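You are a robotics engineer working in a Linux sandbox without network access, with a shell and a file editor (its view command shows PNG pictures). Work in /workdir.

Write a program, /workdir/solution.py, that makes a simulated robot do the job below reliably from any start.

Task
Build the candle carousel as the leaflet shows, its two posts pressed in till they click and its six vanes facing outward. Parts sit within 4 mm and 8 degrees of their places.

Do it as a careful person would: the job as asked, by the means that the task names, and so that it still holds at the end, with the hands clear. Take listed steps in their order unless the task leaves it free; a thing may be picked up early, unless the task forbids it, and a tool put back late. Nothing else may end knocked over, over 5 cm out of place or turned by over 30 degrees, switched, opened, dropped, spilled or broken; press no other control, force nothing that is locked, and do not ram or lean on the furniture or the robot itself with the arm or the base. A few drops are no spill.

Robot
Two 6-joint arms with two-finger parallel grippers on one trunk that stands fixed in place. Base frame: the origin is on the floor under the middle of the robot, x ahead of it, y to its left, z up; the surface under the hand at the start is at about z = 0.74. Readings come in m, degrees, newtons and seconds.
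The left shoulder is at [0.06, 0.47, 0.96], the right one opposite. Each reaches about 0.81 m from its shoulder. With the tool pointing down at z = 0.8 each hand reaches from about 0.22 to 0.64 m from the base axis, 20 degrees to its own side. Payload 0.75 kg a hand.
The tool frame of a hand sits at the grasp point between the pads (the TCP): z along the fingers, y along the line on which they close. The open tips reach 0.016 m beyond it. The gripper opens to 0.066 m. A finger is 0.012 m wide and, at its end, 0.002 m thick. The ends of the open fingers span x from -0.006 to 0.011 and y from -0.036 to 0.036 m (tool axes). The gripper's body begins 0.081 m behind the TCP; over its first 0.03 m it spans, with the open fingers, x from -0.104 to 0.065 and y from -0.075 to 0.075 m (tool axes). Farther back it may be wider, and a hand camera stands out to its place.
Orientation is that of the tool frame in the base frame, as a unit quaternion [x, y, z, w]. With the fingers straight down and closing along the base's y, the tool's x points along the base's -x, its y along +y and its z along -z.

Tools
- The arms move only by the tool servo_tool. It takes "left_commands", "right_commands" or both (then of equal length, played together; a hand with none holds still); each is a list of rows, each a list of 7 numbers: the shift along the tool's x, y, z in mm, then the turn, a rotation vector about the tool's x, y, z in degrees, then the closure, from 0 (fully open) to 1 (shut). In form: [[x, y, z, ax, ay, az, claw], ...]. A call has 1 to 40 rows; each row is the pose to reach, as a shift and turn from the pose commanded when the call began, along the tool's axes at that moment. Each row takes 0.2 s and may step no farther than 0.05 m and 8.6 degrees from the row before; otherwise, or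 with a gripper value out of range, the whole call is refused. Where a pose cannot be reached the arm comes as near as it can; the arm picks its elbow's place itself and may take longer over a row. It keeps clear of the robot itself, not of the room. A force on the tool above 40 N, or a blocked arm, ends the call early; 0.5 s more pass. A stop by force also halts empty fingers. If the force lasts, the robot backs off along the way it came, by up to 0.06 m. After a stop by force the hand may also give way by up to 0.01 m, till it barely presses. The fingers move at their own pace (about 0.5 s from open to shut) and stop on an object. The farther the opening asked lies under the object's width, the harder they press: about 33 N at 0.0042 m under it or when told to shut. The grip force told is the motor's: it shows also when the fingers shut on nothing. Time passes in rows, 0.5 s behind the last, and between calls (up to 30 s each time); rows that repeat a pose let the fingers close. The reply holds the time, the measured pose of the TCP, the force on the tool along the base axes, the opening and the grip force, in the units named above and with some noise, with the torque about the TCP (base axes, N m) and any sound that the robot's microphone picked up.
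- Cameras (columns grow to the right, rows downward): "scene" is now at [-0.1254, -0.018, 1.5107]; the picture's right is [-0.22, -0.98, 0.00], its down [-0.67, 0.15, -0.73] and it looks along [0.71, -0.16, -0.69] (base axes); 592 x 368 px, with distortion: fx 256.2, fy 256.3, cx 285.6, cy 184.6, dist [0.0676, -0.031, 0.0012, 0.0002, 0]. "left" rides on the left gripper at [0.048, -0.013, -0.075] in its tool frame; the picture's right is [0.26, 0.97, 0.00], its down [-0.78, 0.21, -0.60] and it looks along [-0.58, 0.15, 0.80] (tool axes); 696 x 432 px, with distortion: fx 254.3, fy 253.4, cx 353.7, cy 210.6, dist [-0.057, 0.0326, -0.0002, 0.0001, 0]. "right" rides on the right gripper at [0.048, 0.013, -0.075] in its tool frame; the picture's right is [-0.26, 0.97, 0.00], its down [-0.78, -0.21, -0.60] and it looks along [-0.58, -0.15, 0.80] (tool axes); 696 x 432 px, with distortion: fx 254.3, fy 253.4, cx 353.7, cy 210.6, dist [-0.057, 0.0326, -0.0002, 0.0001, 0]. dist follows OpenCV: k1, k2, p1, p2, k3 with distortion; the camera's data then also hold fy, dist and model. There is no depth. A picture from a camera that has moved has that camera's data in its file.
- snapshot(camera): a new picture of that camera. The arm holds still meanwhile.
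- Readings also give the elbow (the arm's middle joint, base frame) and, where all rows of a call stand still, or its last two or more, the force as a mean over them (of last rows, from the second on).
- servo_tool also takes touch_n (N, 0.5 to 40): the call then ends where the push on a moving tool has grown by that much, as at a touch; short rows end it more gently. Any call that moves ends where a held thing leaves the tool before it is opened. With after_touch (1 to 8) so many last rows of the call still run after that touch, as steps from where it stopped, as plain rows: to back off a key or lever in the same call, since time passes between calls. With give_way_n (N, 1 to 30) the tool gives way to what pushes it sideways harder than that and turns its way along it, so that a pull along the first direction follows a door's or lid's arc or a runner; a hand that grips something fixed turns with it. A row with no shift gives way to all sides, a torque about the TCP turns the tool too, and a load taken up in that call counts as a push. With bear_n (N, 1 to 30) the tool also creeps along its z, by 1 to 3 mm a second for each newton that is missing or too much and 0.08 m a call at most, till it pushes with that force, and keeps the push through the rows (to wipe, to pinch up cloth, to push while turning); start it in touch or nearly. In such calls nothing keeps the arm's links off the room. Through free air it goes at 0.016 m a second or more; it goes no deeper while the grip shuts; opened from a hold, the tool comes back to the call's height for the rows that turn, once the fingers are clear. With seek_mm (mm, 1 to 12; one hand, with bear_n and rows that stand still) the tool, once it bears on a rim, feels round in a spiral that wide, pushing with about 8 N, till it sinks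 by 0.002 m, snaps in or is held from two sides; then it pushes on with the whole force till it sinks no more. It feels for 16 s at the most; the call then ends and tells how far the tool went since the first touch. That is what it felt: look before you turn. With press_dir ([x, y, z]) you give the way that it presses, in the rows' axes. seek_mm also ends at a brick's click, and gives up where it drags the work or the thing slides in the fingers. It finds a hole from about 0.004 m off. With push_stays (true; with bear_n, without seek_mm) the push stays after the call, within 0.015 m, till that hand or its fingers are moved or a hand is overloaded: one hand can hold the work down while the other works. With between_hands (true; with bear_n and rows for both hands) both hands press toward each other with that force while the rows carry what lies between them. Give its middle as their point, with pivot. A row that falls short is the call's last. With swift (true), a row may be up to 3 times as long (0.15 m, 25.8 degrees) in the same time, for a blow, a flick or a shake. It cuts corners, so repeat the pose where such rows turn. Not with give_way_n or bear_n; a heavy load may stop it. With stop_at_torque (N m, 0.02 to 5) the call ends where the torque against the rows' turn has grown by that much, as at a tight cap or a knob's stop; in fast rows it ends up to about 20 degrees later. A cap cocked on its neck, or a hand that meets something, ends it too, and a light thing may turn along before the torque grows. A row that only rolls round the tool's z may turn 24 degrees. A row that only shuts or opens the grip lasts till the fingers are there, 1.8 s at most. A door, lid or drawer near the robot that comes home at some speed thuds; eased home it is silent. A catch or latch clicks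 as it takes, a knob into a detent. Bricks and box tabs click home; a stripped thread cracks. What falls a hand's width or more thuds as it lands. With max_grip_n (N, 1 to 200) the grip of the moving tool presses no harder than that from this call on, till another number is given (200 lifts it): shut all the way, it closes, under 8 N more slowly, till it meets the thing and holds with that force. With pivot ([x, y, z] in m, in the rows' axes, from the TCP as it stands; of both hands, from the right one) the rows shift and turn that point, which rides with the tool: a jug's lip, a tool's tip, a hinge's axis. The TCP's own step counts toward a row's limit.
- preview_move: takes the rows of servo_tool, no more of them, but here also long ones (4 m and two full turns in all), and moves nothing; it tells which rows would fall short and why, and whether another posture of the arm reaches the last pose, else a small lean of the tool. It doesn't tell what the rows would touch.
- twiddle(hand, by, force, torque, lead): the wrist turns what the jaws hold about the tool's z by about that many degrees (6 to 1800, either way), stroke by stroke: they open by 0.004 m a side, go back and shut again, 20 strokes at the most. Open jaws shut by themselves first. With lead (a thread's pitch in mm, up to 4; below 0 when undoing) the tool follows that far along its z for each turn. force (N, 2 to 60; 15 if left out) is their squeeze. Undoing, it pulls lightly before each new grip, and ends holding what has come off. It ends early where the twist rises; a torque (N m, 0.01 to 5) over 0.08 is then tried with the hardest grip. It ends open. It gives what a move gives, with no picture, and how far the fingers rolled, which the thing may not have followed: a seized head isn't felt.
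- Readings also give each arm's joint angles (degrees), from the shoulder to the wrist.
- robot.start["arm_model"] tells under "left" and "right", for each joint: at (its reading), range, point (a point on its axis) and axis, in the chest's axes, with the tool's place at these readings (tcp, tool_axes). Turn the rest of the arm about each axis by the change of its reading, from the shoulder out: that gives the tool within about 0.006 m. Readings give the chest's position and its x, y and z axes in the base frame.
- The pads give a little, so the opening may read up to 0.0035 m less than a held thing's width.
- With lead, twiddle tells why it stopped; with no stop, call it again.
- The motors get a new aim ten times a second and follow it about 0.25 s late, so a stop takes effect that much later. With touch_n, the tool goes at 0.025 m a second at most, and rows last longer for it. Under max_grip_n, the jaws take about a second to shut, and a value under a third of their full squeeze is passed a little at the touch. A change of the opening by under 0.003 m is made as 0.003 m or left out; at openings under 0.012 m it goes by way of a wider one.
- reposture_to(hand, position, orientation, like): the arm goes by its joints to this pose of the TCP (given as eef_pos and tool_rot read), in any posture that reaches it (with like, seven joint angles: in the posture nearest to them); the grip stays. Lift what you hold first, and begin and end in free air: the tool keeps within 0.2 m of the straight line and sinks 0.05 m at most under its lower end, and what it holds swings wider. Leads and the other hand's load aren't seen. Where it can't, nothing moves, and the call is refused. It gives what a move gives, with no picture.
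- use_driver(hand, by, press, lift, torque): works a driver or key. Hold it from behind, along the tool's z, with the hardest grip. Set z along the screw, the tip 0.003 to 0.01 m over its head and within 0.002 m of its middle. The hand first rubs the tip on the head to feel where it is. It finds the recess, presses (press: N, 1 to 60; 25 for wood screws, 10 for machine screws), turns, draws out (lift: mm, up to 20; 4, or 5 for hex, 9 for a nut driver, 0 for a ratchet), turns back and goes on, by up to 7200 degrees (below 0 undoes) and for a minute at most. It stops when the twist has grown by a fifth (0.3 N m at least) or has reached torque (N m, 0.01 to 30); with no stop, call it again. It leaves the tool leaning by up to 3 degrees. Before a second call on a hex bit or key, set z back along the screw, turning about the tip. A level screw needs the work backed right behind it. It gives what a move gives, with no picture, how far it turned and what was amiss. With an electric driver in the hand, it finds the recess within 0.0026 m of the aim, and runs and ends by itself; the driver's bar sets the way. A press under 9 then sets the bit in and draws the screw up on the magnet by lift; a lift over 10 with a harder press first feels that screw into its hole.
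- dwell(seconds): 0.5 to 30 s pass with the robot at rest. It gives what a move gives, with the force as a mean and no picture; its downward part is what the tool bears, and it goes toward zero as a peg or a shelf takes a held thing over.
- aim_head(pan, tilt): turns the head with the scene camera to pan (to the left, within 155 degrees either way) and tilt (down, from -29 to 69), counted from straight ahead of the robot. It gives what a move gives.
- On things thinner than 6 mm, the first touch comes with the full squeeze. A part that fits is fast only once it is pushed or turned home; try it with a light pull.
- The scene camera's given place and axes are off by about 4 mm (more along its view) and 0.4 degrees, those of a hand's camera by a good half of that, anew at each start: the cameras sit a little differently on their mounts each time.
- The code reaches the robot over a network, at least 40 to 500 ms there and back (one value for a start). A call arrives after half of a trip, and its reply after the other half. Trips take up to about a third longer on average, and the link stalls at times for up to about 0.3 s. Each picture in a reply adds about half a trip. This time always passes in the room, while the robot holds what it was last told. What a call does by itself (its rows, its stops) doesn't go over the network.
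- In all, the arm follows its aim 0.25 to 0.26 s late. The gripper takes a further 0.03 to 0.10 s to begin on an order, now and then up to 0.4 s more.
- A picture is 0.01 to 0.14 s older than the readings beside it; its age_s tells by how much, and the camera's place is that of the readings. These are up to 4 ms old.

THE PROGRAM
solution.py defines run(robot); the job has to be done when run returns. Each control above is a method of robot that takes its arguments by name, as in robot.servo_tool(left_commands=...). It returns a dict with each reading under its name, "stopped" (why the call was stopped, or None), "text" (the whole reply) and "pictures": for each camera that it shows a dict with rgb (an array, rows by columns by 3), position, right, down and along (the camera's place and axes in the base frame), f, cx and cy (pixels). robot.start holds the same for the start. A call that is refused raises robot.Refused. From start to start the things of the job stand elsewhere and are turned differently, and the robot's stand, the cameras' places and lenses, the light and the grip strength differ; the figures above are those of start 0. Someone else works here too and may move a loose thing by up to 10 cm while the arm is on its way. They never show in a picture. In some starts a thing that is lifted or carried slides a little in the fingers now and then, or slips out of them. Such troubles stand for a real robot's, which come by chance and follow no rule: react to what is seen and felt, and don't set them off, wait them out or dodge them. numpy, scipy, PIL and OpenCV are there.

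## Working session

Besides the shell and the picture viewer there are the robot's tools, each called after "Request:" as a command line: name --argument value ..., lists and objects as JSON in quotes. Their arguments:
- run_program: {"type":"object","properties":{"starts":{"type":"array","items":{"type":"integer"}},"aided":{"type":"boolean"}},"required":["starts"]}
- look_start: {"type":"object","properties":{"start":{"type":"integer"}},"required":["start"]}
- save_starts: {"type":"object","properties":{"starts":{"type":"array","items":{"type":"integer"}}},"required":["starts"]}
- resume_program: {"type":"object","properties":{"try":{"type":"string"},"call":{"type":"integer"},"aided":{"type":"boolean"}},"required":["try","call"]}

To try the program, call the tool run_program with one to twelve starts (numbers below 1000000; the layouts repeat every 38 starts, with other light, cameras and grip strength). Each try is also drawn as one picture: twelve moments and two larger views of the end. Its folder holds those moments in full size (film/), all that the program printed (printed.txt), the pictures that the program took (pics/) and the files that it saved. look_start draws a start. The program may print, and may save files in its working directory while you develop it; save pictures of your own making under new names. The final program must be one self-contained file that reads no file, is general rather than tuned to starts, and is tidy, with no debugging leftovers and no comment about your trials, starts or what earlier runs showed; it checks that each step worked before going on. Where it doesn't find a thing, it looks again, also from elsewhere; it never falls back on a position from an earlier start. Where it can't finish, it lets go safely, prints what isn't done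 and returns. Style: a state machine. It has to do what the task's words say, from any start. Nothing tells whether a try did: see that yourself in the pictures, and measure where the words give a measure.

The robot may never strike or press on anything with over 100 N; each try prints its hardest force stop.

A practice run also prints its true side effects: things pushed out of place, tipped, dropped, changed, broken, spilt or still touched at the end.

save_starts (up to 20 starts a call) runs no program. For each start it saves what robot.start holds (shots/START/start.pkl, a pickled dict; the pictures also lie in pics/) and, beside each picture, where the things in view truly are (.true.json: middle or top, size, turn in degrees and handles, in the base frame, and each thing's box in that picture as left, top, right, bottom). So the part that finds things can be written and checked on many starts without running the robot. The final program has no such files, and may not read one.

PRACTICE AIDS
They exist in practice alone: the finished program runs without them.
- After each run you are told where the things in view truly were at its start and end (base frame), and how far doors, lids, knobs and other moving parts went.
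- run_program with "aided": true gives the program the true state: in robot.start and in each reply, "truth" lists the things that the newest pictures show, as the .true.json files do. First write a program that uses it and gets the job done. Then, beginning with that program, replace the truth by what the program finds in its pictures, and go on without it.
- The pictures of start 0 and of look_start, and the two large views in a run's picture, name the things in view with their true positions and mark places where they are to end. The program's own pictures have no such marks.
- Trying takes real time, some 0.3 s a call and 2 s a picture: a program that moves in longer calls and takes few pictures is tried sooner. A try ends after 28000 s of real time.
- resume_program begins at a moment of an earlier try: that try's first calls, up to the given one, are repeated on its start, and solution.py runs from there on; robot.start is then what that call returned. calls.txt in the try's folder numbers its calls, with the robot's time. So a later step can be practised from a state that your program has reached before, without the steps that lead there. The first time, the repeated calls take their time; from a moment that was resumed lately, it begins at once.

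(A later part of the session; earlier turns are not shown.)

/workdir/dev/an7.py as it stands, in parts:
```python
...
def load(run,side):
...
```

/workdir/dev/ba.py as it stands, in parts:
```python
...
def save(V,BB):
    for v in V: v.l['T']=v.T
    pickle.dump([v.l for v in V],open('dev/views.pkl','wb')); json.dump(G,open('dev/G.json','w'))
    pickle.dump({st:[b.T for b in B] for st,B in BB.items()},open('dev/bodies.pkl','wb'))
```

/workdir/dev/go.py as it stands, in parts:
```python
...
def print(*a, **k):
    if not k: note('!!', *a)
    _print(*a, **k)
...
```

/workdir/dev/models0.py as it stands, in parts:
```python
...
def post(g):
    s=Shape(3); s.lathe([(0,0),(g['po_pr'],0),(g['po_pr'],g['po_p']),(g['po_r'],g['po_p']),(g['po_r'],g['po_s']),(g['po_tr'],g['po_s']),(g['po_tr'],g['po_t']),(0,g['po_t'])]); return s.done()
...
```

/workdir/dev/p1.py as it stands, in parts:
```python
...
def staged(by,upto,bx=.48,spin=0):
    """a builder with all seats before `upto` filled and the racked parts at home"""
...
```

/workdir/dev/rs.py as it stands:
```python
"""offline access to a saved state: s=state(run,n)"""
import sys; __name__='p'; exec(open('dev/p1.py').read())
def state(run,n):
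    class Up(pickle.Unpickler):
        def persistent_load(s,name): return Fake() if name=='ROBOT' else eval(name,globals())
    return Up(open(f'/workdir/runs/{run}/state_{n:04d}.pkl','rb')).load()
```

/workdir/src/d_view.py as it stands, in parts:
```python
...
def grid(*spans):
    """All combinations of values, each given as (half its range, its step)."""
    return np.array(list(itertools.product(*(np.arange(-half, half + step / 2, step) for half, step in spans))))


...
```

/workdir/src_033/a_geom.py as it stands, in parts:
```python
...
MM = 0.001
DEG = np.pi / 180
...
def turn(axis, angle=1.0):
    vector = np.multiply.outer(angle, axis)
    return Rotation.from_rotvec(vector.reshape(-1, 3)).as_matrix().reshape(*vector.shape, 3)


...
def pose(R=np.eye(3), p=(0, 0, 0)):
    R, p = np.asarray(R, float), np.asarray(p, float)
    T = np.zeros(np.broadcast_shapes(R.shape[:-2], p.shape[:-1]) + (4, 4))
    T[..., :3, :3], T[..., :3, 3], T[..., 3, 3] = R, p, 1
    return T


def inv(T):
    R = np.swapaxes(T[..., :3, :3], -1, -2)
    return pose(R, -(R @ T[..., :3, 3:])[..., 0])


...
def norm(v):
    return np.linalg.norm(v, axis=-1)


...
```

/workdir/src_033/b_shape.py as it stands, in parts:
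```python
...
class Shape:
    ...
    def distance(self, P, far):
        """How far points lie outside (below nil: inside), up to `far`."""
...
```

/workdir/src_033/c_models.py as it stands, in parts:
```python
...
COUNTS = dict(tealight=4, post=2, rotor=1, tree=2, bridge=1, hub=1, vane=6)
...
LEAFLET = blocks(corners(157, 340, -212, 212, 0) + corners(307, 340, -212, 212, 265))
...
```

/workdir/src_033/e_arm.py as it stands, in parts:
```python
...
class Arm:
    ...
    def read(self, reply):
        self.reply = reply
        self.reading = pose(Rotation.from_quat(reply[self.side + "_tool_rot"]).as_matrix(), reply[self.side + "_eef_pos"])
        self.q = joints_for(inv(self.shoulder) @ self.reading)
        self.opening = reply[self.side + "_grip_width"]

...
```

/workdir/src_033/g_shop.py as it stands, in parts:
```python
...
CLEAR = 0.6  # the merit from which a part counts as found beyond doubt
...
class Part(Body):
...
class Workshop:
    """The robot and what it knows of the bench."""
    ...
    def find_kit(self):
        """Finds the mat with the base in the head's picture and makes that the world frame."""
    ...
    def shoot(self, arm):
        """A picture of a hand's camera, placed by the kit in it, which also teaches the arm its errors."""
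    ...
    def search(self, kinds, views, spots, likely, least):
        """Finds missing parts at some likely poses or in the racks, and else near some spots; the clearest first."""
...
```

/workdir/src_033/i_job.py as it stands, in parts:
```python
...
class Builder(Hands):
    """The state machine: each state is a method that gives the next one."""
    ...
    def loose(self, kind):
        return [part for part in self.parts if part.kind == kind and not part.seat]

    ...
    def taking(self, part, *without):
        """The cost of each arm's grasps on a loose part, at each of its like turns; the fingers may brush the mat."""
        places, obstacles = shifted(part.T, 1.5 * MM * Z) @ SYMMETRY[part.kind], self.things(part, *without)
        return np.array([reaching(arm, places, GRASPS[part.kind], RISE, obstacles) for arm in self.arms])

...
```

View /workdir/runs/034_start66/film.png

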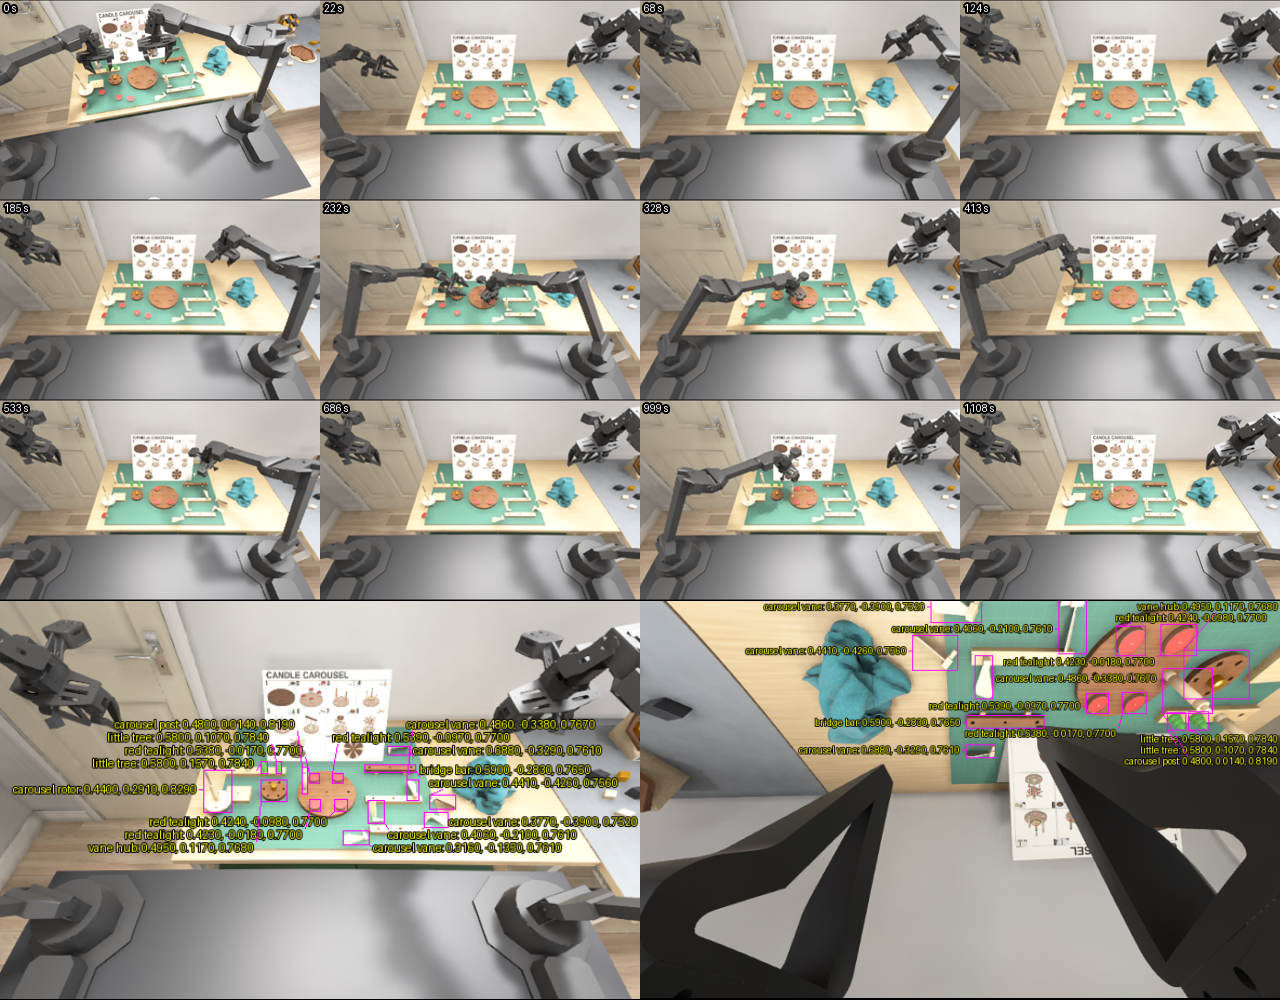

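```bash
cd /workdir; sed -n 1,60p src/g_shop.py; sed -n 165,262p src/g_shop.py; sed -n 18,32p src/c_models.py
```

```text
# ----------------------------------------------------------------------------- the workshop

CLEAR = 0.6  # the merit from which a part counts as found beyond doubt
OVERTURNED = about(Z * BLADE_HEIGHT * MM, turn(X, np.pi))  # leaves a vane's blade in place, with the peg on its other side


class Part(Body):
    def __init__(self, kind, T):
        super().__init__(SHAPES[kind], T)
        self.kind = kind
        self.grasp = None   # its pose in the frame of the tool that holds it
        self.width = None   # where it is held
        self.seat = None    # where it has been built in
        self.parent = None  # the part that it rides on, at the pose `local`
        self.local = None
        self.stance = None  # the `local` that it is known to keep, but for its spin
        self.clicked = False
        self.failures = 0   # of threading it in with the present grasp, or of pressing it home


class Workshop:
    """The robot and what it knows of the bench."""

    def __init__(self, robot):
        self.robot = robot
        self.arms = [Arm(robot, side) for side in SHOULDERS]
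        self.arms[0].other, self.arms[1].other = self.arms[::-1]
        self.kit, self.room = Body(KIT, np.eye(4)), Body(ROOM, np.eye(4))  # the kit holds the base till that may shift
        self.deck, self.base = Body(DECK, np.eye(4)), Part("base", np.eye(4))
        self.parts = []
        self.lost = []     # parts that are to be looked for, as they were last seen
        self.chance = np.random.default_rng(0)
        self.setbacks = 0  # in the step at hand; they make the choices vary
        self.unknown = [Body(HAZE, np.eye(4))]

    def carry(self):
        for arm in self.arms:
            if arm.held:
                arm.held.T = arm.tool() @ arm.held.grasp
        for part in sorted((part for part in self.parts if part.parent), key=lambda part: part.seat.number):
            part.T = part.parent.T @ part.local

    def things(self, *without):
        self.carry()
        return [self.kit, self.room, self.deck] + [part for part in (self.base, *self.parts) if part not in without]

    def obstacles(self, arm, berth=BERTH):
        return self.things(arm.held) + self.unknown + arm.other.bodies(berth)

    def screen(self, view, doubt=0.0):
        """Tells a view where the robot stands in it; `doubt` widens the other arm's share."""
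        for arm in self.arms:
            for body in arm.bodies():
                own = view.arm is arm
                if not own or body.shape in FINGERS:
                    body.halo += 0 if own else doubt
                    view.screens.append(body)
        view.screens.append(self.deck)

    def find_kit(self):
        q = self.vantage(arm, marks, [(marks.mean(0) + Z, 2)] + [(view.T[:3, 3], 6) for view in views[-1:]], more)
        if q is not None:
            self.travel(arm, q)
            views.append(self.shoot(arm))

    def tour(self, arm, spots, distances, count, views):
        """Adds up to `count` pictures that show the spots best from where the views so far do not."""
        points = self.chance.permutation(spots)[:30]
        T = np.vstack([facing(point, distances, (50, 70, 85))[k % 3::3] for k, point in enumerate(points)])
        q = arm.solve(T)
        q = q[strain(q) < 1.5]
        q = q[::1 + len(q) // 1200]
        margin = 0.025 + min(2 * arm.vagueness(), 0.035)
        q = q[arm_room(arm, q, arm.opening, self.obstacles(arm), margin + 0.01, arm.held) > margin]
        rays = apply(arm.tool(q), arm.lens()[:3, 3])[:, None] - spots
        gain = self.in_sight(arm, q, spots) / (1 + (norm(rays) / 0.4) ** 4)
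        counted = 0
        for _ in range(count if len(q) else 0):
            for view in views[counted:]:
                ray = view.T[:3, 3] - spots
                shown = view.at(view.free, view.project(spots)[0], False) & view.shows(spots, self.parts)
                alike = np.maximum(np.sum(unit(rays) * unit(ray), -1), 0) ** 6
                gain = gain * (1 - shown / (1 + (norm(ray) / 0.5) ** 4) * (0.5 + 0.45 * alike))
            counted = len(views)
            worth = gain.sum(1) / (1 + 0.3 * strain(q) + 0.1 * norm(q - arm.q))
            self.travel(arm, q[np.argmax(worth)])
            views.append(self.shoot(arm))
            gain[np.argmax(worth)] = 0

    def judge(self, kind, T, views, doubt):
        """Fits a part, guessed within `doubt` mm, to the pictures; gives it with its merit."""
        part, bodies = Part(kind, T), [body for body in self.things() if body is not self.room]
        seeing = [views[i] for i in witnesses(views, apply(T, part.shape.middle + Z * 0.012), self.parts, 6)]
        if not seeing:
            return 0, part
        if kind in PERIODS:
            self.find_spin(part, seeing)
        part.prior, part.hold = part.T, holding(doubt, 8, lever=part.T[:3, :3] @ part.shape.middle)
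        fit(seeing, [part], bodies, (5, 4, 3, 2, 2))
        part.hold = None
        merit, count = verdict(part, seeing, bodies)
        support = clearance(part.shape, part.T[None], self.things(), 0.02)[0]
        return merit * count / (count + 6) - 0.03 * max(support / MM - 1.5, 0), part

    def has_room(self, part, threaded):
        """Whether a part that seems to be found is none of those known and, unless `threaded`, reaches into none."""
        cores = apply(part.T, np.array(COLOURS[part.kind][1]) * MM)
        shared = (np.mean(other.shape.distance(apply(inv(other.T), cores), 0.01) < 1 * MM) for other in self.parts)
        return max(shared, default=0) < 0.5 and (threaded or clearance(part.shape, part.T[None], self.parts, MM) > -2.5 * MM)

    def missing(self, kind):
        return COUNTS[kind] - sum(part.kind == kind for part in self.parts)

    def search(self, kinds, views, spots, likely, least):
        """Finds missing parts at some likely poses or in the racks, and else near some spots; the clearest first."""
        found = []

        def weigh(kind, poses, doubt, threaded):
            for T in poses:
                merit, part = self.judge(kind, T, views, doubt)
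                found.append((merit, part, threaded))
                if kind == "vane" and merit > 0.45:
                    found.append((*self.judge(kind, part.T @ OVERTURNED, views, 2), False))

        def admit(least):
            for merit, part, threaded in sorted(found, key=lambda find: -find[0]):
                if merit > least and self.missing(part.kind) and self.has_room(part, threaded):
                    note("    admit", part.kind, merit, part.T[:3, 3] / MM, part.T[:3, 2])
                    self.parts.append(part)

        for kind in filter(self.missing, kinds):
            racked = [pose(turn(Z, spin * DEG), np.array(at) * MM) for *at, spin in RACKED.get(kind, ())]
            found += [(*self.judge(kind, T, views, (3, 3, 0.5)), False) for T in racked]
            weigh(kind, likely(kind), 3, True)
            admit(CLEAR)
        for kind in filter(self.missing, kinds):
            shelves = [self.kit, self.base, *(part for part in self.parts if part.seat)]
            guessed = [(score, T) for score, T in guesses(kind, views, spots, [self.kit, self.base, *self.parts], shelves)
                       if clearance(SHAPES[kind], T[None], self.parts, MM) > -5 * MM]
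            weigh(kind, distinct(kind, guessed, 8 + 6 * self.missing(kind)), 4, False)
            admit(CLEAR)
        admit(least)
        return not any(map(self.missing, kinds))

    def refit(self, parts, views, holds, reaches=(6, 4, 3, 2, 2)):
        """Fits known parts to new pictures, and gives the merit of each."""
        bodies = [self.kit, self.deck, self.base, *self.parts]
        for part, hold in zip(parts, holds):
            part.prior, part.hold = part.T.copy(), hold
        fit(views, parts, bodies, reaches, [rider for part in parts for rider in self.riders(part) if rider.kind not in PERIODS])
        for part in parts:
            part.hold = None
            if part.parent:
                part.local = inv(part.parent.T) @ part.T
            for arm in self.arms:
                if arm.held is part:
                    part.grasp = inv(arm.tool()) @ part.T
        self.carry()
COUNTS = dict(tealight=4, post=2, rotor=1, tree=2, bridge=1, hub=1, vane=6)
PERIODS = dict(rotor=180 * DEG, hub=60 * DEG)  # the parts that spin, and the turns after which they look the same
RACKED = {  # where the racks hold parts: x, y, z and the turn in degrees
    "post": [(100, 320, 4, 0), (100, 270, 4, 0)],
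    "tree": [(100, 215, 9, 0), (100, 165, 9, 0)],
    "rotor": [(-5, 290, 0, 0)],
    "bridge": [(110, -225, 12, 0)],
    "vane": [(x, y, 0.5, spin) for x in (-140, -25) for y in (-150, -215, -280) for spin in (0, 90, 180, 270)],
}


def base_shape():
    s = turned_shape(5, (96.3, 0), (96.3, BASE_TOP))
    for radius, holes in ((20.2, RECESSES), (3.9, POST_HOLES), (2.9, [(0, 0)])):
        for at in holes:
```

```bash
cd /workdir; cat runs/034_start66/pics/362_left.json | cut -c1-700; python - <<'EOF'
from PIL import Image, ImageDraw
run='runs/034_start66/pics/'
sel='009_left 016_left 024_left 191_left 230_left 236_left 245_left 274_left 300_left 311_left 341_left 347_left 362_left 369_left 372_left 382_left 447_left 451_left 454_left 494_left'.split()
m=Image.new('RGB',(4*464,5*288))
for i,n in enumerate(sel):
    im=Image.open(run+n+'.png').convert('RGB').rotate(180).resize((464,288))
    ImageDraw.Draw(im).text((2,2),n,fill='magenta'); m.paste(im,(i%4*464,i//4*288))
m.save('pics/t66.png')
EOF
```

```text
{"position": [0.3325, 0.2975, 0.8956], "right": [0.9441, 0.3295, -0.0044], "down": [0.3202, -0.9141, 0.249], "along": [0.078, -0.2364, -0.9685], "f": 254.3, "cx": 353.7, "cy": 210.6, "fy": 253.4, "dist": [-0.057, 0.0326, -0.0002, 0.0001, 0], "model": "radial", "age_s": 0.034}
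```

View /workdir/pics/t66.png

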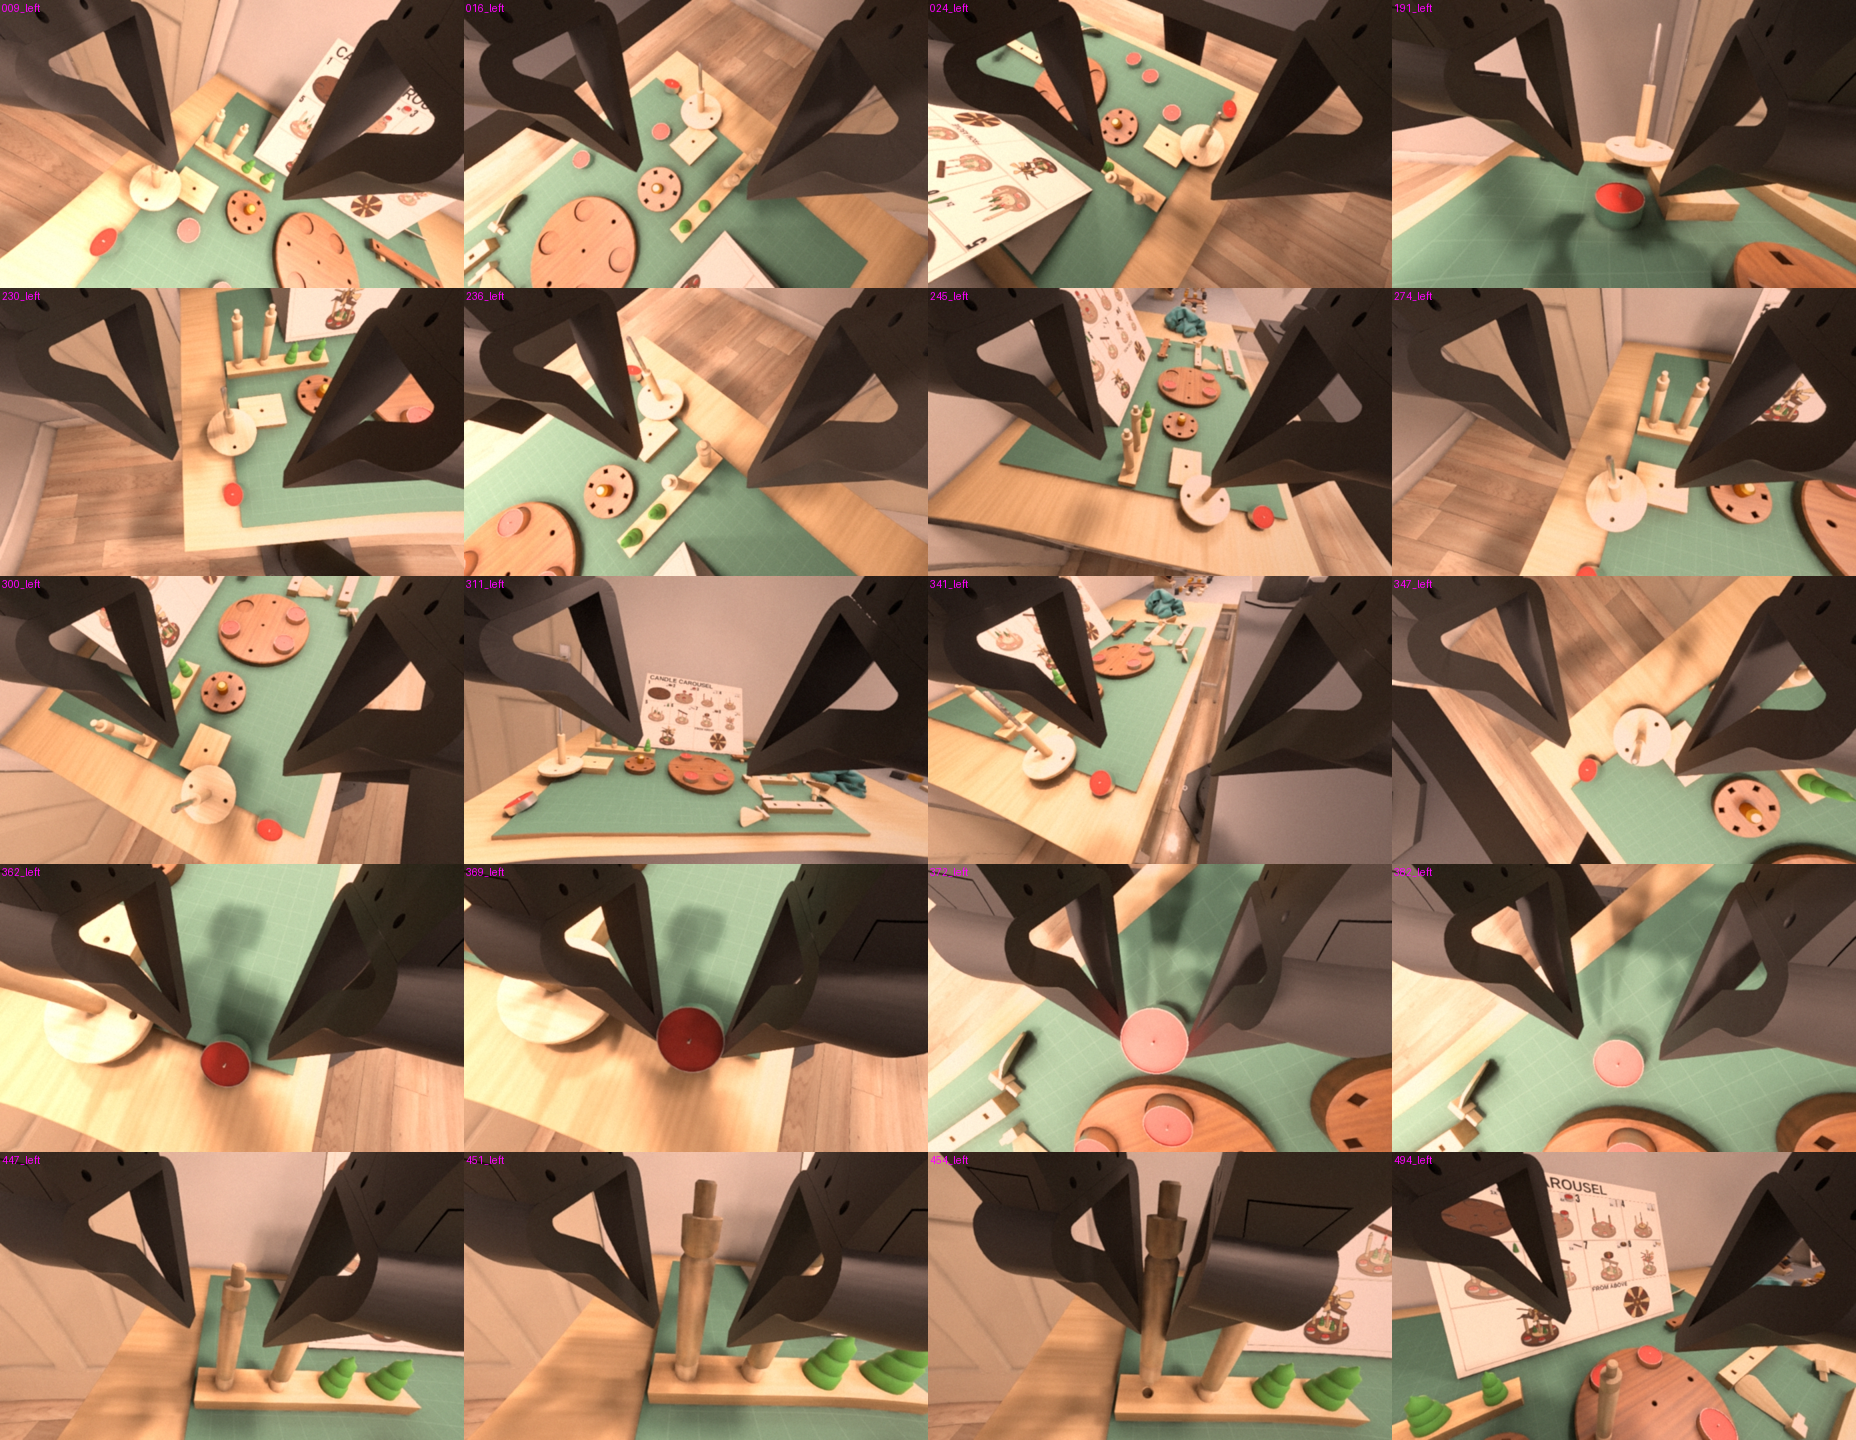

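```bash
cd /workdir; export OMP_NUM_THREADS=1; cat > dev/t66.py <<'EOF'
exec(open('dev/rs.py').read())
import time
def scene(rotor=(-40,349,0)):
    s=staged(-.058,5); s.located=True; s.kind='post'
    s.parts=[p for p in s.parts if not(p.kind=='post' and not p.seat)]
    s.parts.append(Part('post',pose(p=np.array((100,270,4))*MM)))
    s.loose('rotor')[0].T=pose(turn(Z,4*DEG),np.array(rotor)*MM)
    return s
if __name__=='p' and len(sys.argv)==1:
  for name,r in (('true',(-40,349,0)),('racked',(-5,290,0))):
    s=scene(r); post=s.loose('post')[0]; t=time.time()
    c=s.taking(post); print(name,'taking',c.min((1,2)),np.isfinite(c).sum((1,2)),'%.1fs'%(time.time()-t))
    near=sorted([o for o in s.parts if not o.seat and o is not post],key=lambda o:norm((o.T-post.T)[:2,3]))
    print([ (o.kind,round(norm((o.T-post.T)[:2,3])/MM)) for o in near])
    for o in near[:5]: c=s.taking(post,o); print('  without',o.kind,c.min().round(1),np.isfinite(c).sum(), 'own taking',s.taking(o).min().round(1))
EOF
timeout 500 python dev/t66.py 2>&1 | cut -c1-200; sed -n 1,135p src/f_plan.py
```

```text
true taking [ 0. inf] [274   0] 0.1s
[('tree', 55), ('tree', 105), ('hub', 127), ('rotor', 161), ('bridge', 495)]
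  without tree 0.0 274 own taking 0.4
  without tree 0.0 274 own taking 0.1
  without hub 0.0 279 own taking 0.0
  without rotor 0.0 323 own taking 0.0
  without bridge 0.0 274 own taking 0.2
racked taking [ 0. inf] [203   0] 0.1s
[('tree', 55), ('tree', 105), ('rotor', 107), ('hub', 127), ('bridge', 495)]
  without tree 0.0 203 own taking 0.4
  without tree 0.0 203 own taking 0.1
  without rotor 0.0 323 own taking 0.0
  without hub 0.0 205 own taking 0.0
  without bridge 0.0 203 own taking 0.2
# ----------------------------------------------------------------------------- grasps and room to move

BACK_OFF = 0.04
PLAY = 0.011  # how much wider than a thing the fingers open
SWAY = 0.025  # how far a slender thing may lean in its hole
SKEW = np.array([2 * MM, 0, 1.5 * MM, 25 * DEG, 10 * DEG, 30 * DEG])  # how far a hand may stand askew on a part
TURNS = pose(turn(Z, np.arange(24) * 15 * DEG))
SYMMETRY = dict(tealight=TURNS, post=TURNS, rotor=TURNS, tree=TURNS, hub=TURNS, bridge=TURNS[::12], vane=TURNS[:1])
Grasp = collections.namedtuple("Grasp", "T width cost firm")


def pinches(point, width, tilts, depths, R=np.eye(3), cost=0.0, firm=True, sides=(0,)):
    """Tool poses that close along R's y on a point, leaning from R's -z, with the tips `depths` mm past it."""
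    for tilt, depth, side in itertools.product(tilts, depths, sides):
        axes = R @ turn(Y, tilt * DEG) @ turn(Z, side * DEG) @ DOWN
        T = pose(axes, np.array(point) * MM - axes @ (TIP - Z * depth * MM))
        yield Grasp(T, width * MM, cost + 0.15 * (max(depths) - depth) + 0.3 * abs(tilt) / 90, firm)


def grasps_of(kind):
    slight, steep, any_way = np.arange(-50, 51, 10), np.arange(-60, 61, 15), np.arange(-180, 180, 20)
    across, both = turn(Z, 90 * DEG), (0, 180)
    if kind == "tealight":
        found = [*pinches((0, 0, 10), 38, np.arange(-55, 56, 5), (1, 3)),
                 *pinches((0, 0, 6), 38, 180 + slight, (2,), firm=False)]
    elif kind == "post":
        found = [g for z in (35, 60, 85, 105) for g in pinches((0, 0, z), 16, any_way, (6,))]
    elif kind == "rotor":
        found = [g for z in (50, 85) for g in pinches((0, 0, z), 14, any_way, (6,))]
    elif kind == "tree":
        found = [g for z, width, cost in ((15.5, 22.5, 0.2), (28.5, 18, 0), (41, 13, 0.3))
                 for g in pinches((0, 0, z), width, np.arange(-170, 180, 10), (5,), cost=cost)]
    elif kind == "bridge":
        found = [g for y in (-50, -25, 0, 25, 50)
                 for g in pinches((0, y, 4.4), 24, steep, (2,), across, abs(y) / 50, sides=both)]
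        found += [g for y in (-30, 30)
                  for g in pinches((5, y, 4.4), 8.8, slight[1::2], (4,), across @ turn(X, 90 * DEG), 1.0, False, both)]
    elif kind == "hub":
        found = [*pinches((0, 0, 24), 19.2, np.arange(-70, 71, 10), (5,)),
                 *pinches((34, 0, 7.6), 15.2, (60, 90, 120), (4,), turn(X, 90 * DEG), 1.0, False, both)]
    else:
        found = [*pinches((0, 0, 28), 11.7, slight, (5,), sides=both),
                 *pinches((0, 0, 24), 11.7, any_way[np.abs(any_way) > 50], (4,), cost=0.5, firm=False, sides=both)]
        for tilt, y, z in ((-80, 1.5, 35), (-70, 0.7, 33.7), (-60, 0, 32.3), (-50, -1, 30.7), (-40, -2, 29.4), (-30, 1, 30),
                           (-20, 0, 30), (-10, -2.5, 29.5), (0, -4.5, 29.5), (15, -5.7, 30), (35, -5.7, 31.5)):
            found += pinches((0, y, z), 11.7, (tilt,), (0,), across, 0.4 + abs(tilt + 30) / 60, sides=both)
        for R, tilt in itertools.product((np.eye(3), across), any_way[np.abs(any_way) > 70]):
            found += pinches((0, 0, min(abs(tilt) / 20, 7)), 6.8, (tilt,), (3,), R, 0.5, False, both)
        for x in (32, 50):
            found += pinches((x, 0, BLADE_HEIGHT), 2, any_way, (3,), BLADE @ turn(X, 90 * DEG), 0.5, False, both)
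    found = Grasp(*map(np.array, zip(*found)))
    itself = [Body(SHAPES[kind], np.eye(4))]
    fits = hand_room(found.T, found.width + PLAY, itself, 2 * MM) > 0.5 * MM
    fits &= (found.width > 0.01) | (hand_room(found.T, found.width + 3 * MM, itself, 2 * MM) > 0.6 * MM)
    return Grasp(*(values[fits] for values in found))


def clearance(shape, T, obstacles, far):
    """For each pose of a shape, how far it stays from the obstacles, up to `far`.

    A slender thing could pass between the skin points of the robot's coarse shapes, so its spine is tried as well.
    """
    least = np.full(len(T), far)
    for body in obstacles:
        local, span = inv(body.T) @ T, shape.radius + far + body.berth
        near = np.flatnonzero(body.shape.distance(apply(local, shape.middle), span) < span)
        for some in np.array_split(near, 1 + len(near) // 100) if len(near) else ():
            distance = body.shape.distance(apply(local[some], shape.skin).reshape(-1, 3), far + body.berth) - body.berth
            least[some] = np.minimum(least[some], distance.reshape(len(some), -1).min(1))
            if shape.step > 5 and len(body.shape.spine):
                radius, height = body.shape.spine.T
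                distance = shape.distance(apply(inv(local[some]), np.outer(height, Z)).reshape(-1, 3), far + 0.015)
                least[some] = np.minimum(least[some], (distance.reshape(len(some), -1) - radius - SWAY * height).min(1))
    return least


def hand_room(T, opening, obstacles, far):
    apart = np.multiply.outer(opening * np.ones(len(T)) / 2, Y)
    room = clearance(PALM, T, obstacles, far + 5 * MM) - 5 * MM
    for shape, side in zip(FINGERS, (1, -1)):
        on = room > 0
        room[on] = np.minimum(room[on], clearance(shape, T[on] @ pose(p=side * apart[on]), obstacles, far))
    return room


GRASPS = {kind: grasps_of(kind) for kind in COUNTS}
NOTCH = 0.009  # the opening with which the fingertips push a tree along
PUSHING = euler("ZYZ", *np.array(list(itertools.product(
    range(-70, 71, 10), range(-84, -47, 4), range(0, 360, 15)))).T * DEG) @ DOWN


def arm_room(arm, q, opening, obstacles, far, load=None):
    """How far the arm, and a part that it holds, stay from the obstacles and from its own shoulder at each posture."""
    upper, fore, tool = arm.links(q)
    wrist, tip = apply(tool, -Z * HAND) - upper[:, :3, 3], (tool - upper)[:, :3, 3]
    room = np.min([hand_room(tool, opening, obstacles, far), norm(wrist[:, :2]) - 0.08, norm(tip) - 0.2], 0)
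    for shape, T in [(FOREARM, fore), (UPPER_ARM, upper)] + ([(load.shape, tool @ load.grasp)] if load else []):
        on = room > 0
        room[on] = np.minimum(room[on], clearance(shape, T[on], obstacles, far))
    return room


def strain(q):
    """How awkward postures are: stretched, with the wrist straight or twisted, or near a joint's end."""
    q = q / DEG
    cost = (np.maximum(56 - q[..., 2], 0) / 11) ** 2 + (np.maximum(32 - q[..., 4], 0) / 12) ** 2
    cost += (q[..., 3] / 90) ** 2 + (q[..., 5] / 200) ** 2 + (np.maximum(np.abs(q[..., 5]) - 145, 0) / 15) ** 2
    return np.nan_to_num(cost + (np.maximum(q[..., 4] - 105, 0) / 10) ** 2, nan=np.inf)


def backed(T, by=BACK_OFF):
    return T @ pose(p=-Z * by)


def slanted(arm, part, chance, count=30000):
    """Random grasps within an arm's reach that stand askew on a part, and the square grasps that they stem from."""
    grasps, spins = GRASPS[part.kind], SYMMETRY[part.kind]
    i, skew = chance.integers(len(grasps.T), size=count), chance.uniform(-1, 1, (count, 6))
    square, play = chance.choice(spins, count) @ grasps.T[i], chance.uniform(0.65, 1.7, count) * PLAY
    T = square @ nudged(pose(p=TIP), skew * SKEW) @ pose(p=-TIP)
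    on = np.flatnonzero(strain(arm.solve(part.T @ T)) < 12)
    for by in (0, 5 * MM, 10 * MM):
        on = on[hand_room(backed(T[on], by), (grasps.width[i] + play)[on], [Body(part.shape, np.eye(4))], 2 * MM) > 1.2 * MM]
    cost = 2 * np.sum(skew ** 2, 1) + 4 * np.maximum(1 - play / PLAY, 0)
    return Grasp(T[on], (grasps.width[i] + play - PLAY)[on], cost[on], None), square[on], i[on]


def reaching(arm, places, grasps, rise, obstacles, care=1):
    """The cost of each grasp (rows) on a part at each place (columns); `care` weighs awkward postures.

    The hand has to get there open, straight along its fingers, and to move the part by `rise`.
    """
    T = places[None] @ grasps.T[:, None]
    q = arm.solve(np.stack([T, backed(T, BACK_OFF / 2), backed(T), shifted(T, rise)], 2))
    cost = care * (strain(q).max(2) + 0.5 * strain(q[:, :, 0]))
```

```bash
cd /workdir; sed -n 52,150p src/e_arm.py; sed -n 60,107p src/g_shop.py; sed -n 112,181p src/dd_find.py
```

```text
    fingers = [Body(shape, T @ pose(p=Y * side * opening / 2), None, 1 * MM, berth) for shape, side in zip(FINGERS, (1, -1))]
    return fingers + [Body(PALM, T, None, 3 * MM, berth)]


class Trouble(Exception):
    """A step went wrong in a way that a fresh look may mend."""


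class Arm:
    """One arm: where it truly is, as its camera has taught, and how to move it against its friction."""

    def __init__(self, robot, side):
        self.robot, self.side = robot, side
        self.shoulder = pose(p=SHOULDERS[side])
        self.stand = self.shoulder.copy()
        self.errors = np.zeros(18)  # of the stand, the joints' zeros and the camera's mount
        self.doubt = np.diag(CALIBRATION ** 2)
        self.sightings = []
        self.slack = np.zeros(6)    # from -1 to 1: which way each joint's friction is taken up
        self.rest = np.array([-15 * np.sign(SHOULDERS[side][1]), -25, 100, 0, 85, 0]) * DEG
        self.claw = 0.0
        self.clicks = 0
        self.held = None
        self.other = None
        self.venture = None         # the tool pose that the hand is working toward
        self.mishaps = []           # those that came to nothing in the step at hand
        self.read(robot.start)
        self.aim = self.q + lead(self.q, 0)
        self.mount = inv(self.reading) @ camera_pose(robot.start["pictures"][side])

    def read(self, reply):
        self.reply = reply
        self.reading = pose(Rotation.from_quat(reply[self.side + "_tool_rot"]).as_matrix(), reply[self.side + "_eef_pos"])
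        self.q = joints_for(inv(self.shoulder) @ self.reading)
        self.opening = reply[self.side + "_grip_width"]

    def servo(self, rows, **options):
        """Plays rows, and tells why they ended early if they did."""
        reply = self.robot.servo_tool(**{self.side + "_commands": rows}, **options)
        self.read(reply)
        self.other.read(reply)
        self.clicks += "snap" in reply["text"]
        if reply["stopped"] or "out of reach" in reply["text"]:
            self.slack, self.aim = np.zeros(6), self.q
            return reply["stopped"] or "out of reach"
        return None

    def links(self, q=None, errors=None):
        errors = self.errors if errors is None else errors
        stand = nudged(self.stand, errors[..., :6])
        return [stand @ T for T in links((self.q if q is None else q) + errors[..., 6:12])]

    def tool(self, q=None):
        return self.links(q)[2]

    def lens(self, errors=None):
        """The camera's pose in the tool frame."""
        return nudged(self.mount, (self.errors if errors is None else errors)[..., 12:])

    def solve(self, T):
        """Joint readings for tool poses in the world; NaN where the joints' ranges forbid them."""
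        q = joints_for(inv(nudged(self.stand, self.errors[:6])) @ T) - self.errors[6:12]
        return np.where(np.all((q > LIMITS[0]) & (q < LIMITS[1]), -1, keepdims=True), q, np.nan)

    def bodies(self, berth=0.0):
        upper, fore, tool = self.links()
        limbs = [Body(UPPER_ARM, upper, None, 5 * MM, berth), Body(FOREARM, fore, None, 5 * MM, berth)]
        return hand_bodies(tool, self.opening, berth) + limbs

    def camera(self, q):
        """The camera's pose at joint readings q, and how it changes with each of the errors."""
        errors = self.errors + np.vstack([np.zeros(18), 1e-6 * np.eye(18)])
        T = self.links(np.asarray(q)[..., None, :], errors)[2] @ self.lens(errors)
        return T[..., 0, :, :], np.swapaxes(gap(T[..., 1:, :, :], T[..., :1, :, :]), -1, -2) / 1e-6

    def vagueness(self):
        """How far the tool may lie from where it is thought to be."""
        J = self.camera(self.q)[1][:3]
        return np.sqrt(np.linalg.eigvalsh(J @ self.doubt @ J.T)[-1])

    def learn(self, q, T, spread):
        """Fits the errors anew, with one more sighting of the camera's true pose."""
        self.sightings.append((q, T, np.linalg.inv(spread + STEADINESS)))
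        q, T, weight = map(np.array, zip(*self.sightings))
        for _ in range(3):
            expected, J = self.camera(q)
            miss = gap(T, expected)
            trust = 1 / (1 + np.einsum("ni,nij,nj->n", miss, weight, miss) / 30 * (len(q) > 5))
            JW = np.swapaxes(J, 1, 2) @ weight * trust[:, None, None]
            self.doubt = np.linalg.inv((JW @ J).sum(0) + np.diag(CALIBRATION ** -2))
            self.errors = self.errors + self.doubt @ (np.einsum("nij,nj->i", JW, miss) - self.errors / CALIBRATION ** 2)

    def send(self, goals):
        """Moves the joints' aims through the given ones, a row each where the rows' limits allow."""
        aims = [self.aim]
        for goal in goals:
            for n in itertools.count(1):
                steps = np.linspace(aims[-1], goal, n + 1)
                T = links(steps)[2]
    def find_kit(self):
        """Finds the mat with the base in the head's picture and makes that the world frame."""
        view = View(self.robot.snapshot(camera="scene")["pictures"]["scene"], hold=holding(4, 0.4))
        eye, start = view.T, pose(p=(0.48, 0, MAT_HEIGHT))
        kit = Body(KIT, start)
        view.free &= ~view.covered([body for arm in self.arms for body in arm.bodies()], 6)
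        x, y, spin = grid((0.15, 0.01), (0.3, 0.01), (18 * DEG, 3 * DEG)).T
        cameras = start @ inv(pose(turn(Z, spin), start[:3, 3] + np.c_[x, y, 0 * x])) @ eye
        found = eye @ inv(view.best_camera(kit, cameras, 3)) @ start
        kit = Body(KIT, found, holding((20, 20, 2), (0.1, 0.1, 5)))
        fit([view], [kit], reaches=(6, 4, 3, 2, 2, 2))
        if agreement([view], kit)[0] < 0.45:
            return False
        self.deck.T = inv(kit.T)
        for arm in self.arms:
            arm.stand = self.deck.T @ arm.shoulder
        return True

    def shoot(self, arm):
        """A picture of a hand's camera, placed by the kit in it, which also teaches the arm its errors."""
        picture = self.robot.snapshot(camera=arm.side)["pictures"][arm.side]
        arm.q = joints_for(inv(arm.shoulder) @ camera_pose(picture) @ inv(arm.mount))
        expected, J = arm.camera(arm.q)
        spread = np.sqrt(np.diag(J @ arm.doubt @ J.T))
        lost = spread[3:].max() > 0.4 * DEG
        view = View(picture, expected, holding(3 + 2 * spread[:3] / MM, 0.6 + 2 * spread[3:] / DEG), arm)
        self.screen(view, 4 * arm.other.vagueness())
        if lost:
            fingers, view.screens = view.screens, []
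            view.free &= ~view.covered(fingers, 10)
            for slack, span, step in ((4, min(3 * spread[3:].max() / DEG, 9), 1), (2, 1, 0.5)):
                swing = turn(grid((span, step), (span, step), (span, 2 * step)) * DEG)
                view.T = view.best_camera(self.kit, view.T @ pose(swing), slack)
        known = [part for part in self.things() if isinstance(part, Part)]
        fit([view], [self.kit], known, (12, 10, 8, 6, 4, 3, 2, 2) if lost else (4, 3, 2, 2))
        share, count = agreement([view], self.kit, known)
        view.hold = None
        if share > 0.6 and count > 100:
            arm.learn(arm.q, view.T, view.spread)
            expected = arm.camera(arm.q)[0]
            view.T = nudged(expected, STEADINESS @ np.linalg.solve(STEADINESS + view.spread, gap(view.T, expected)))
        else:
            view.T = expected
        view.screens = []
        self.screen(view, 4 * arm.other.vagueness())
        return view

    def travel(self, arm, q):
    return np.unique(np.round(tops / 0.003)) * 0.003


def witnesses(views, spot, bodies, most):
    """The numbers of the nearest views that show a spot."""
    seeing = [i for i, view in enumerate(views) if view.project(spot)[1] > 0.04
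              and view.at(view.free, view.project(spot)[0], False) and view.shows(spot[None], bodies)[0]]
    return sorted(seeing, key=lambda i: norm(views[i].T[:3, 3] - spot))[:most]


def guesses(kind, views, spots, bodies, shelves):
    """Poses of a kind of part near some spots that fit the pictures roughly, the best first."""
    shape, R = SHAPES[kind], attitudes(kind)
    lowest = (shape.corners @ R[:, 2].T).min(0)
    resting = pose(R, -R @ shape.middle * [1, 1, 0] - np.outer(lowest, Z))
    shifts = grid((0.0175, 0.005), (0.0175, 0.005), (0, 1))
    rough, fine = (functools.cache(lambda i, slack=slack: Evidence(views[i], kind, bodies, slack)) for slack in (3, 1))
    found = []
    for spot in spots:
        seeing = witnesses(views, spot + Z * 0.02, bodies, 4)
        for floor in floors(spot, shape.radius, shelves) if seeing else ():
            around = spot + grid((0.028, 0.004), (0.028, 0.004), (0.012, 0.006)) + Z * (floor + 0.015)
            if np.mean([rough(i).colour(around) for i in seeing], 0).max() < 0.5:
                continue
            T = shifted(resting, spot + Z * floor)
            score = np.zeros((len(T), len(shifts)))
            for n, i in enumerate(seeing):
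                score += rough(i).score(T, shifts)
                if n < len(seeing) - 1:
                    best = np.argsort(-score.max(1))[:max(len(T) // 3, 30)]
                    T, score = T[best], score[best]
            order = np.argsort(-score.max(1))
            leaders = np.unique(np.rint(angle(T[order, :3, 2], Z) / (15 * DEG)), return_index=True)[1]  # of each tilt
            for k in order[sorted({0, 1, 2, *np.sort(leaders)[:3]})]:
                found.append((score[k].max() / (len(seeing) + 0.1), shifted(T[k], shifts[score[k].argmax()]), seeing))
    rough.cache_clear()
    chance = np.random.default_rng(0)
    better = []
    for _, T, seeing in sorted(found, key=lambda guess: -guess[0])[:24 + len(found) // 10]:
        for spread in (1.0, 0.7, 0.5, 0.3):
            tries = chance.normal(size=(40, 6)) * spread * np.r_[[0.003] * 3, [0.004 / shape.radius] * 3]
            tries = nudged(T @ pose(p=shape.middle), tries * (np.arange(40) > 0)[:, None]) @ pose(p=-shape.middle)
            score = sum(fine(i).score(tries)[:, 0] for i in seeing) / (len(seeing) + 0.1)
            T = tries[np.argmax(score)]
        better.append((score.max(), T))
    return sorted(better, key=lambda guess: -guess[0])


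def verdict(part, views, bodies):
    """How well a part's edges and colour show where it is thought to be, from 0 to 1; and on how many points."""
    share, count = agreement(views, part, bodies)
    (low, high), cores = COLOURS[part.kind][0], apply(part.T, np.array(COLOURS[part.kind][1]) * MM)
    matches = []
    for view in views:
        uv = view.project(cores)[0]
        u, v = np.rint(uv[view.at(view.free, uv, False) & view.shows(cores, bodies)]).astype(int).T
        tint = tint_of(view.soft[v, u])
        matches += list(np.all((tint > low) & (tint < high), -1))
    return share * (0.6 + 0.4 * (np.mean(matches) if matches else 0.7)), count


def distinct(kind, guessed, most):
    """The first of the guessed poses that differ from all before them."""
    kept = []
    for _, T in guessed:
        cores = apply(T, np.array(COLOURS[kind][1]) * MM if kind in ("vane", "post") else SHAPES[kind].middle[None])
        if len(kept) < most and all(norm(cores - other).max() > 0.006 or abs(T[:3, 2] @ T0[:3, 2]) < 0.95
                                    or T[2, 2] * T0[2, 2] < -0.1 for T0, other in kept):
            kept.append((T, cores))
    return [T for T, _ in kept]
```

Request:
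save_starts --starts '[66]'

```text
shots/66: start.pkl, pics/000_scene.true.json, pics/000_right.true.json, pics/000_left.true.json
```

```bash
cd /workdir; export OMP_NUM_THREADS=1; cat > dev/rp.py <<'EOF'
"""rp.py RUN START LAST: the first stock-taking again, from a run's saved pictures"""
exec(open('dev/rs.py').read())
import json,glob,os,time
from PIL import Image
np.set_printoptions(precision=2,suppress=True,linewidth=200)
run,start=sys.argv[1],sys.argv[2]
def note(*a): print(*[f'{x:.2f}' if isinstance(x,float) else x for x in a],flush=True)
def pic(f):
    d=json.load(open(f[:-4]+'.json')); d['rgb']=np.array(Image.open(f).convert('RGB')); return d
files=sorted(glob.glob(f'runs/{run}/pics/*.png'),key=lambda f:int(os.path.basename(f).split('_')[0]))
num=lambda f:int(os.path.basename(f).split('_')[0])
class R:
    start=pickle.load(open(f'shots/{start}/start.pkl','rb')); next=None
    def snapshot(s,camera): return dict(pictures={camera:pic(R.next)})
S=Builder(R())
for a in S.arms: a.q=a.rest
R.next=[f for f in files if 'scene' in f][1]; S.located=S.find_kit(); print('kit',inv(S.deck.T)[:3,3])
def shots(a,b):
    out=[]
    for f in files:
        if a<=num(f)<=b and 'scene' not in f:
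            arm=S.arms['right' in f]; arm.other.q=arm.other.rest; R.next=f; out.append(S.shoot(arm))
    return out
spots=grid((0.24,0.04),(0.42,0.04),(0,1)); spots=spots[LEAFLET.distance(spots+Z*0.015,0.01)>0]
kinds=sorted(COUNTS,key=lambda kind:kind not in('post','tree','bridge'))
_judge=Workshop.judge
def judge(s,kind,T,views,doubt):
    m,p=_judge(s,kind,T,views,doubt)
    if kind in VERB and m>.3: print('      judge',kind,'%.2f'%m,p.T[:3,3]/MM,p.T[:3,2],flush=True)
    return m,p
Workshop.judge=judge; VERB=('post',)
if len(sys.argv)>3:
    views=shots(1,int(sys.argv[3])); print(len(views),'views'); t=time.time()
    print(S.search(kinds,views,spots,S.likely,CLEAR),'%.0fs'%(time.time()-t))
    if len(sys.argv)>4:
        VERB=('post','tealight'); views+=shots(int(sys.argv[3])+1,int(sys.argv[4])); print(S.search(kinds,views,spots,S.likely,.5))
EOF
sleep 20; ls shots/66; timeout 550 python dev/rp.py 034_start66 66 55 79 2>&1 | cut -c1-170 | head -70
```

```text
pics
start.pkl
kit [ 0.48 -0.06  0.75]
18 views
      judge post 0.47 [100.3  320.17   3.77] [ 0. -0.  1.]
      judge post 0.46 [101.08 269.61   3.74] [-0.  0.  1.]
    admit tree 0.77 [100.59 165.14   9.1 ] [-0.01  0.    1.  ]
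    admit tree 0.72 [100.8  215.03   9.31] [-0.02 -0.    1.  ]
    admit bridge 0.85 [ 110.14 -225.23   12.08] [-0.02 -0.    1.  ]
    admit vane 0.88 [ -25.53 -280.54    1.69] [0.03 0.02 1.  ]
      judge post 0.43 [-127.15 -151.16   14.97] [ 0.98  0.12 -0.15]
      judge post 0.39 [ -25.11 -140.17    1.3 ] [-0.99 -0.08  0.14]
      judge post 0.42 [   1.8  -143.24   -7.8 ] [-0.98 -0.03  0.18]
      judge post 0.44 [   2.79 -137.54   -2.22] [-0.99 -0.09  0.12]
      judge post 0.43 [ -26.42 -146.16   14.81] [-1.    0.01 -0.07]
      judge post 0.41 [ -26.42 -140.63    0.83] [-0.99 -0.08  0.15]
      judge post 0.36 [ -28.57 -140.88    2.85] [-0.99 -0.08  0.09]
      judge post 0.34 [   3.77 -144.61   14.28] [-1.   -0.02 -0.04]
      judge post 0.36 [-144.64 -146.94   10.71] [1.   0.02 0.04]
      judge post 0.43 [-238.11 -339.84   -6.93] [ 0.   -1.   -0.05]
      judge post 0.40 [-238.06 -452.08   -7.64] [-0.    1.    0.01]
      judge post 0.37 [-238.42 -469.72  -10.72] [0.   1.   0.01]
    admit tealight 0.87 [-71.96 258.53  -0.09] [0.03 0.02 1.  ]
    admit tealight 0.87 [-149.71   95.3    -0.61] [-0.02  0.03  1.  ]
    admit tealight 0.87 [-128.52  162.9     0.27] [ 0.   -0.02  1.  ]
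    admit rotor 0.71 [-40.09 349.37  -0.18] [0. 0. 1.]
    admit hub 0.87 [ 15.02 175.01   0.11] [0.   0.01 1.  ]
    admit vane 0.88 [-107.14 -296.61    3.78] [ 0.51 -0.45  0.73]
    admit vane 0.82 [-140.23 -102.7     6.44] [-0.97 -0.23  0.01]
    admit vane 0.74 [-103.75 -172.65    7.06] [-0.07  1.    0.01]
    admit vane 0.65 [ -33.79 -332.39    4.49] [ 0.77 -0.63  0.1 ]
    admit vane 0.63 [ 192.95 -238.64   10.  ] [ 0.99 -0.1  -0.05]
False 118s
      judge post 0.48 [100.42 320.15   3.66] [-0.  0.  1.]
      judge post 0.49 [100.92 270.03   3.74] [-0.  0.  1.]
      judge post 0.43 [-238.03 -473.76  -12.57] [-0.    1.    0.04]
      judge post 0.43 [-238.16 -455.43  -14.05] [0.   1.   0.07]
      judge post 0.37 [-238.16 -338.91   -7.57] [-0.   -1.   -0.03]
      judge post 0.39 [-238.25 -461.23   -7.23] [0. 1. 0.]
      judge tealight 0.77 [-149.88   95.31   -0.52] [-0.01  0.02  1.  ]
      judge tealight 0.77 [-149.78   95.21   -0.52] [-0.02  0.03  1.  ]
      judge tealight 0.73 [-126.37  163.95   -1.84] [-0.08 -0.07  0.99]
      judge tealight 0.47 [-63.66 260.1   26.78] [-0.87 -0.25 -0.42]
      judge tealight 0.46 [-61.34 256.85  33.1 ] [-0.9   0.08 -0.43]
      judge tealight 0.71 [-128.19  162.05   -0.15] [-0.01  0.04  1.  ]
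False
```

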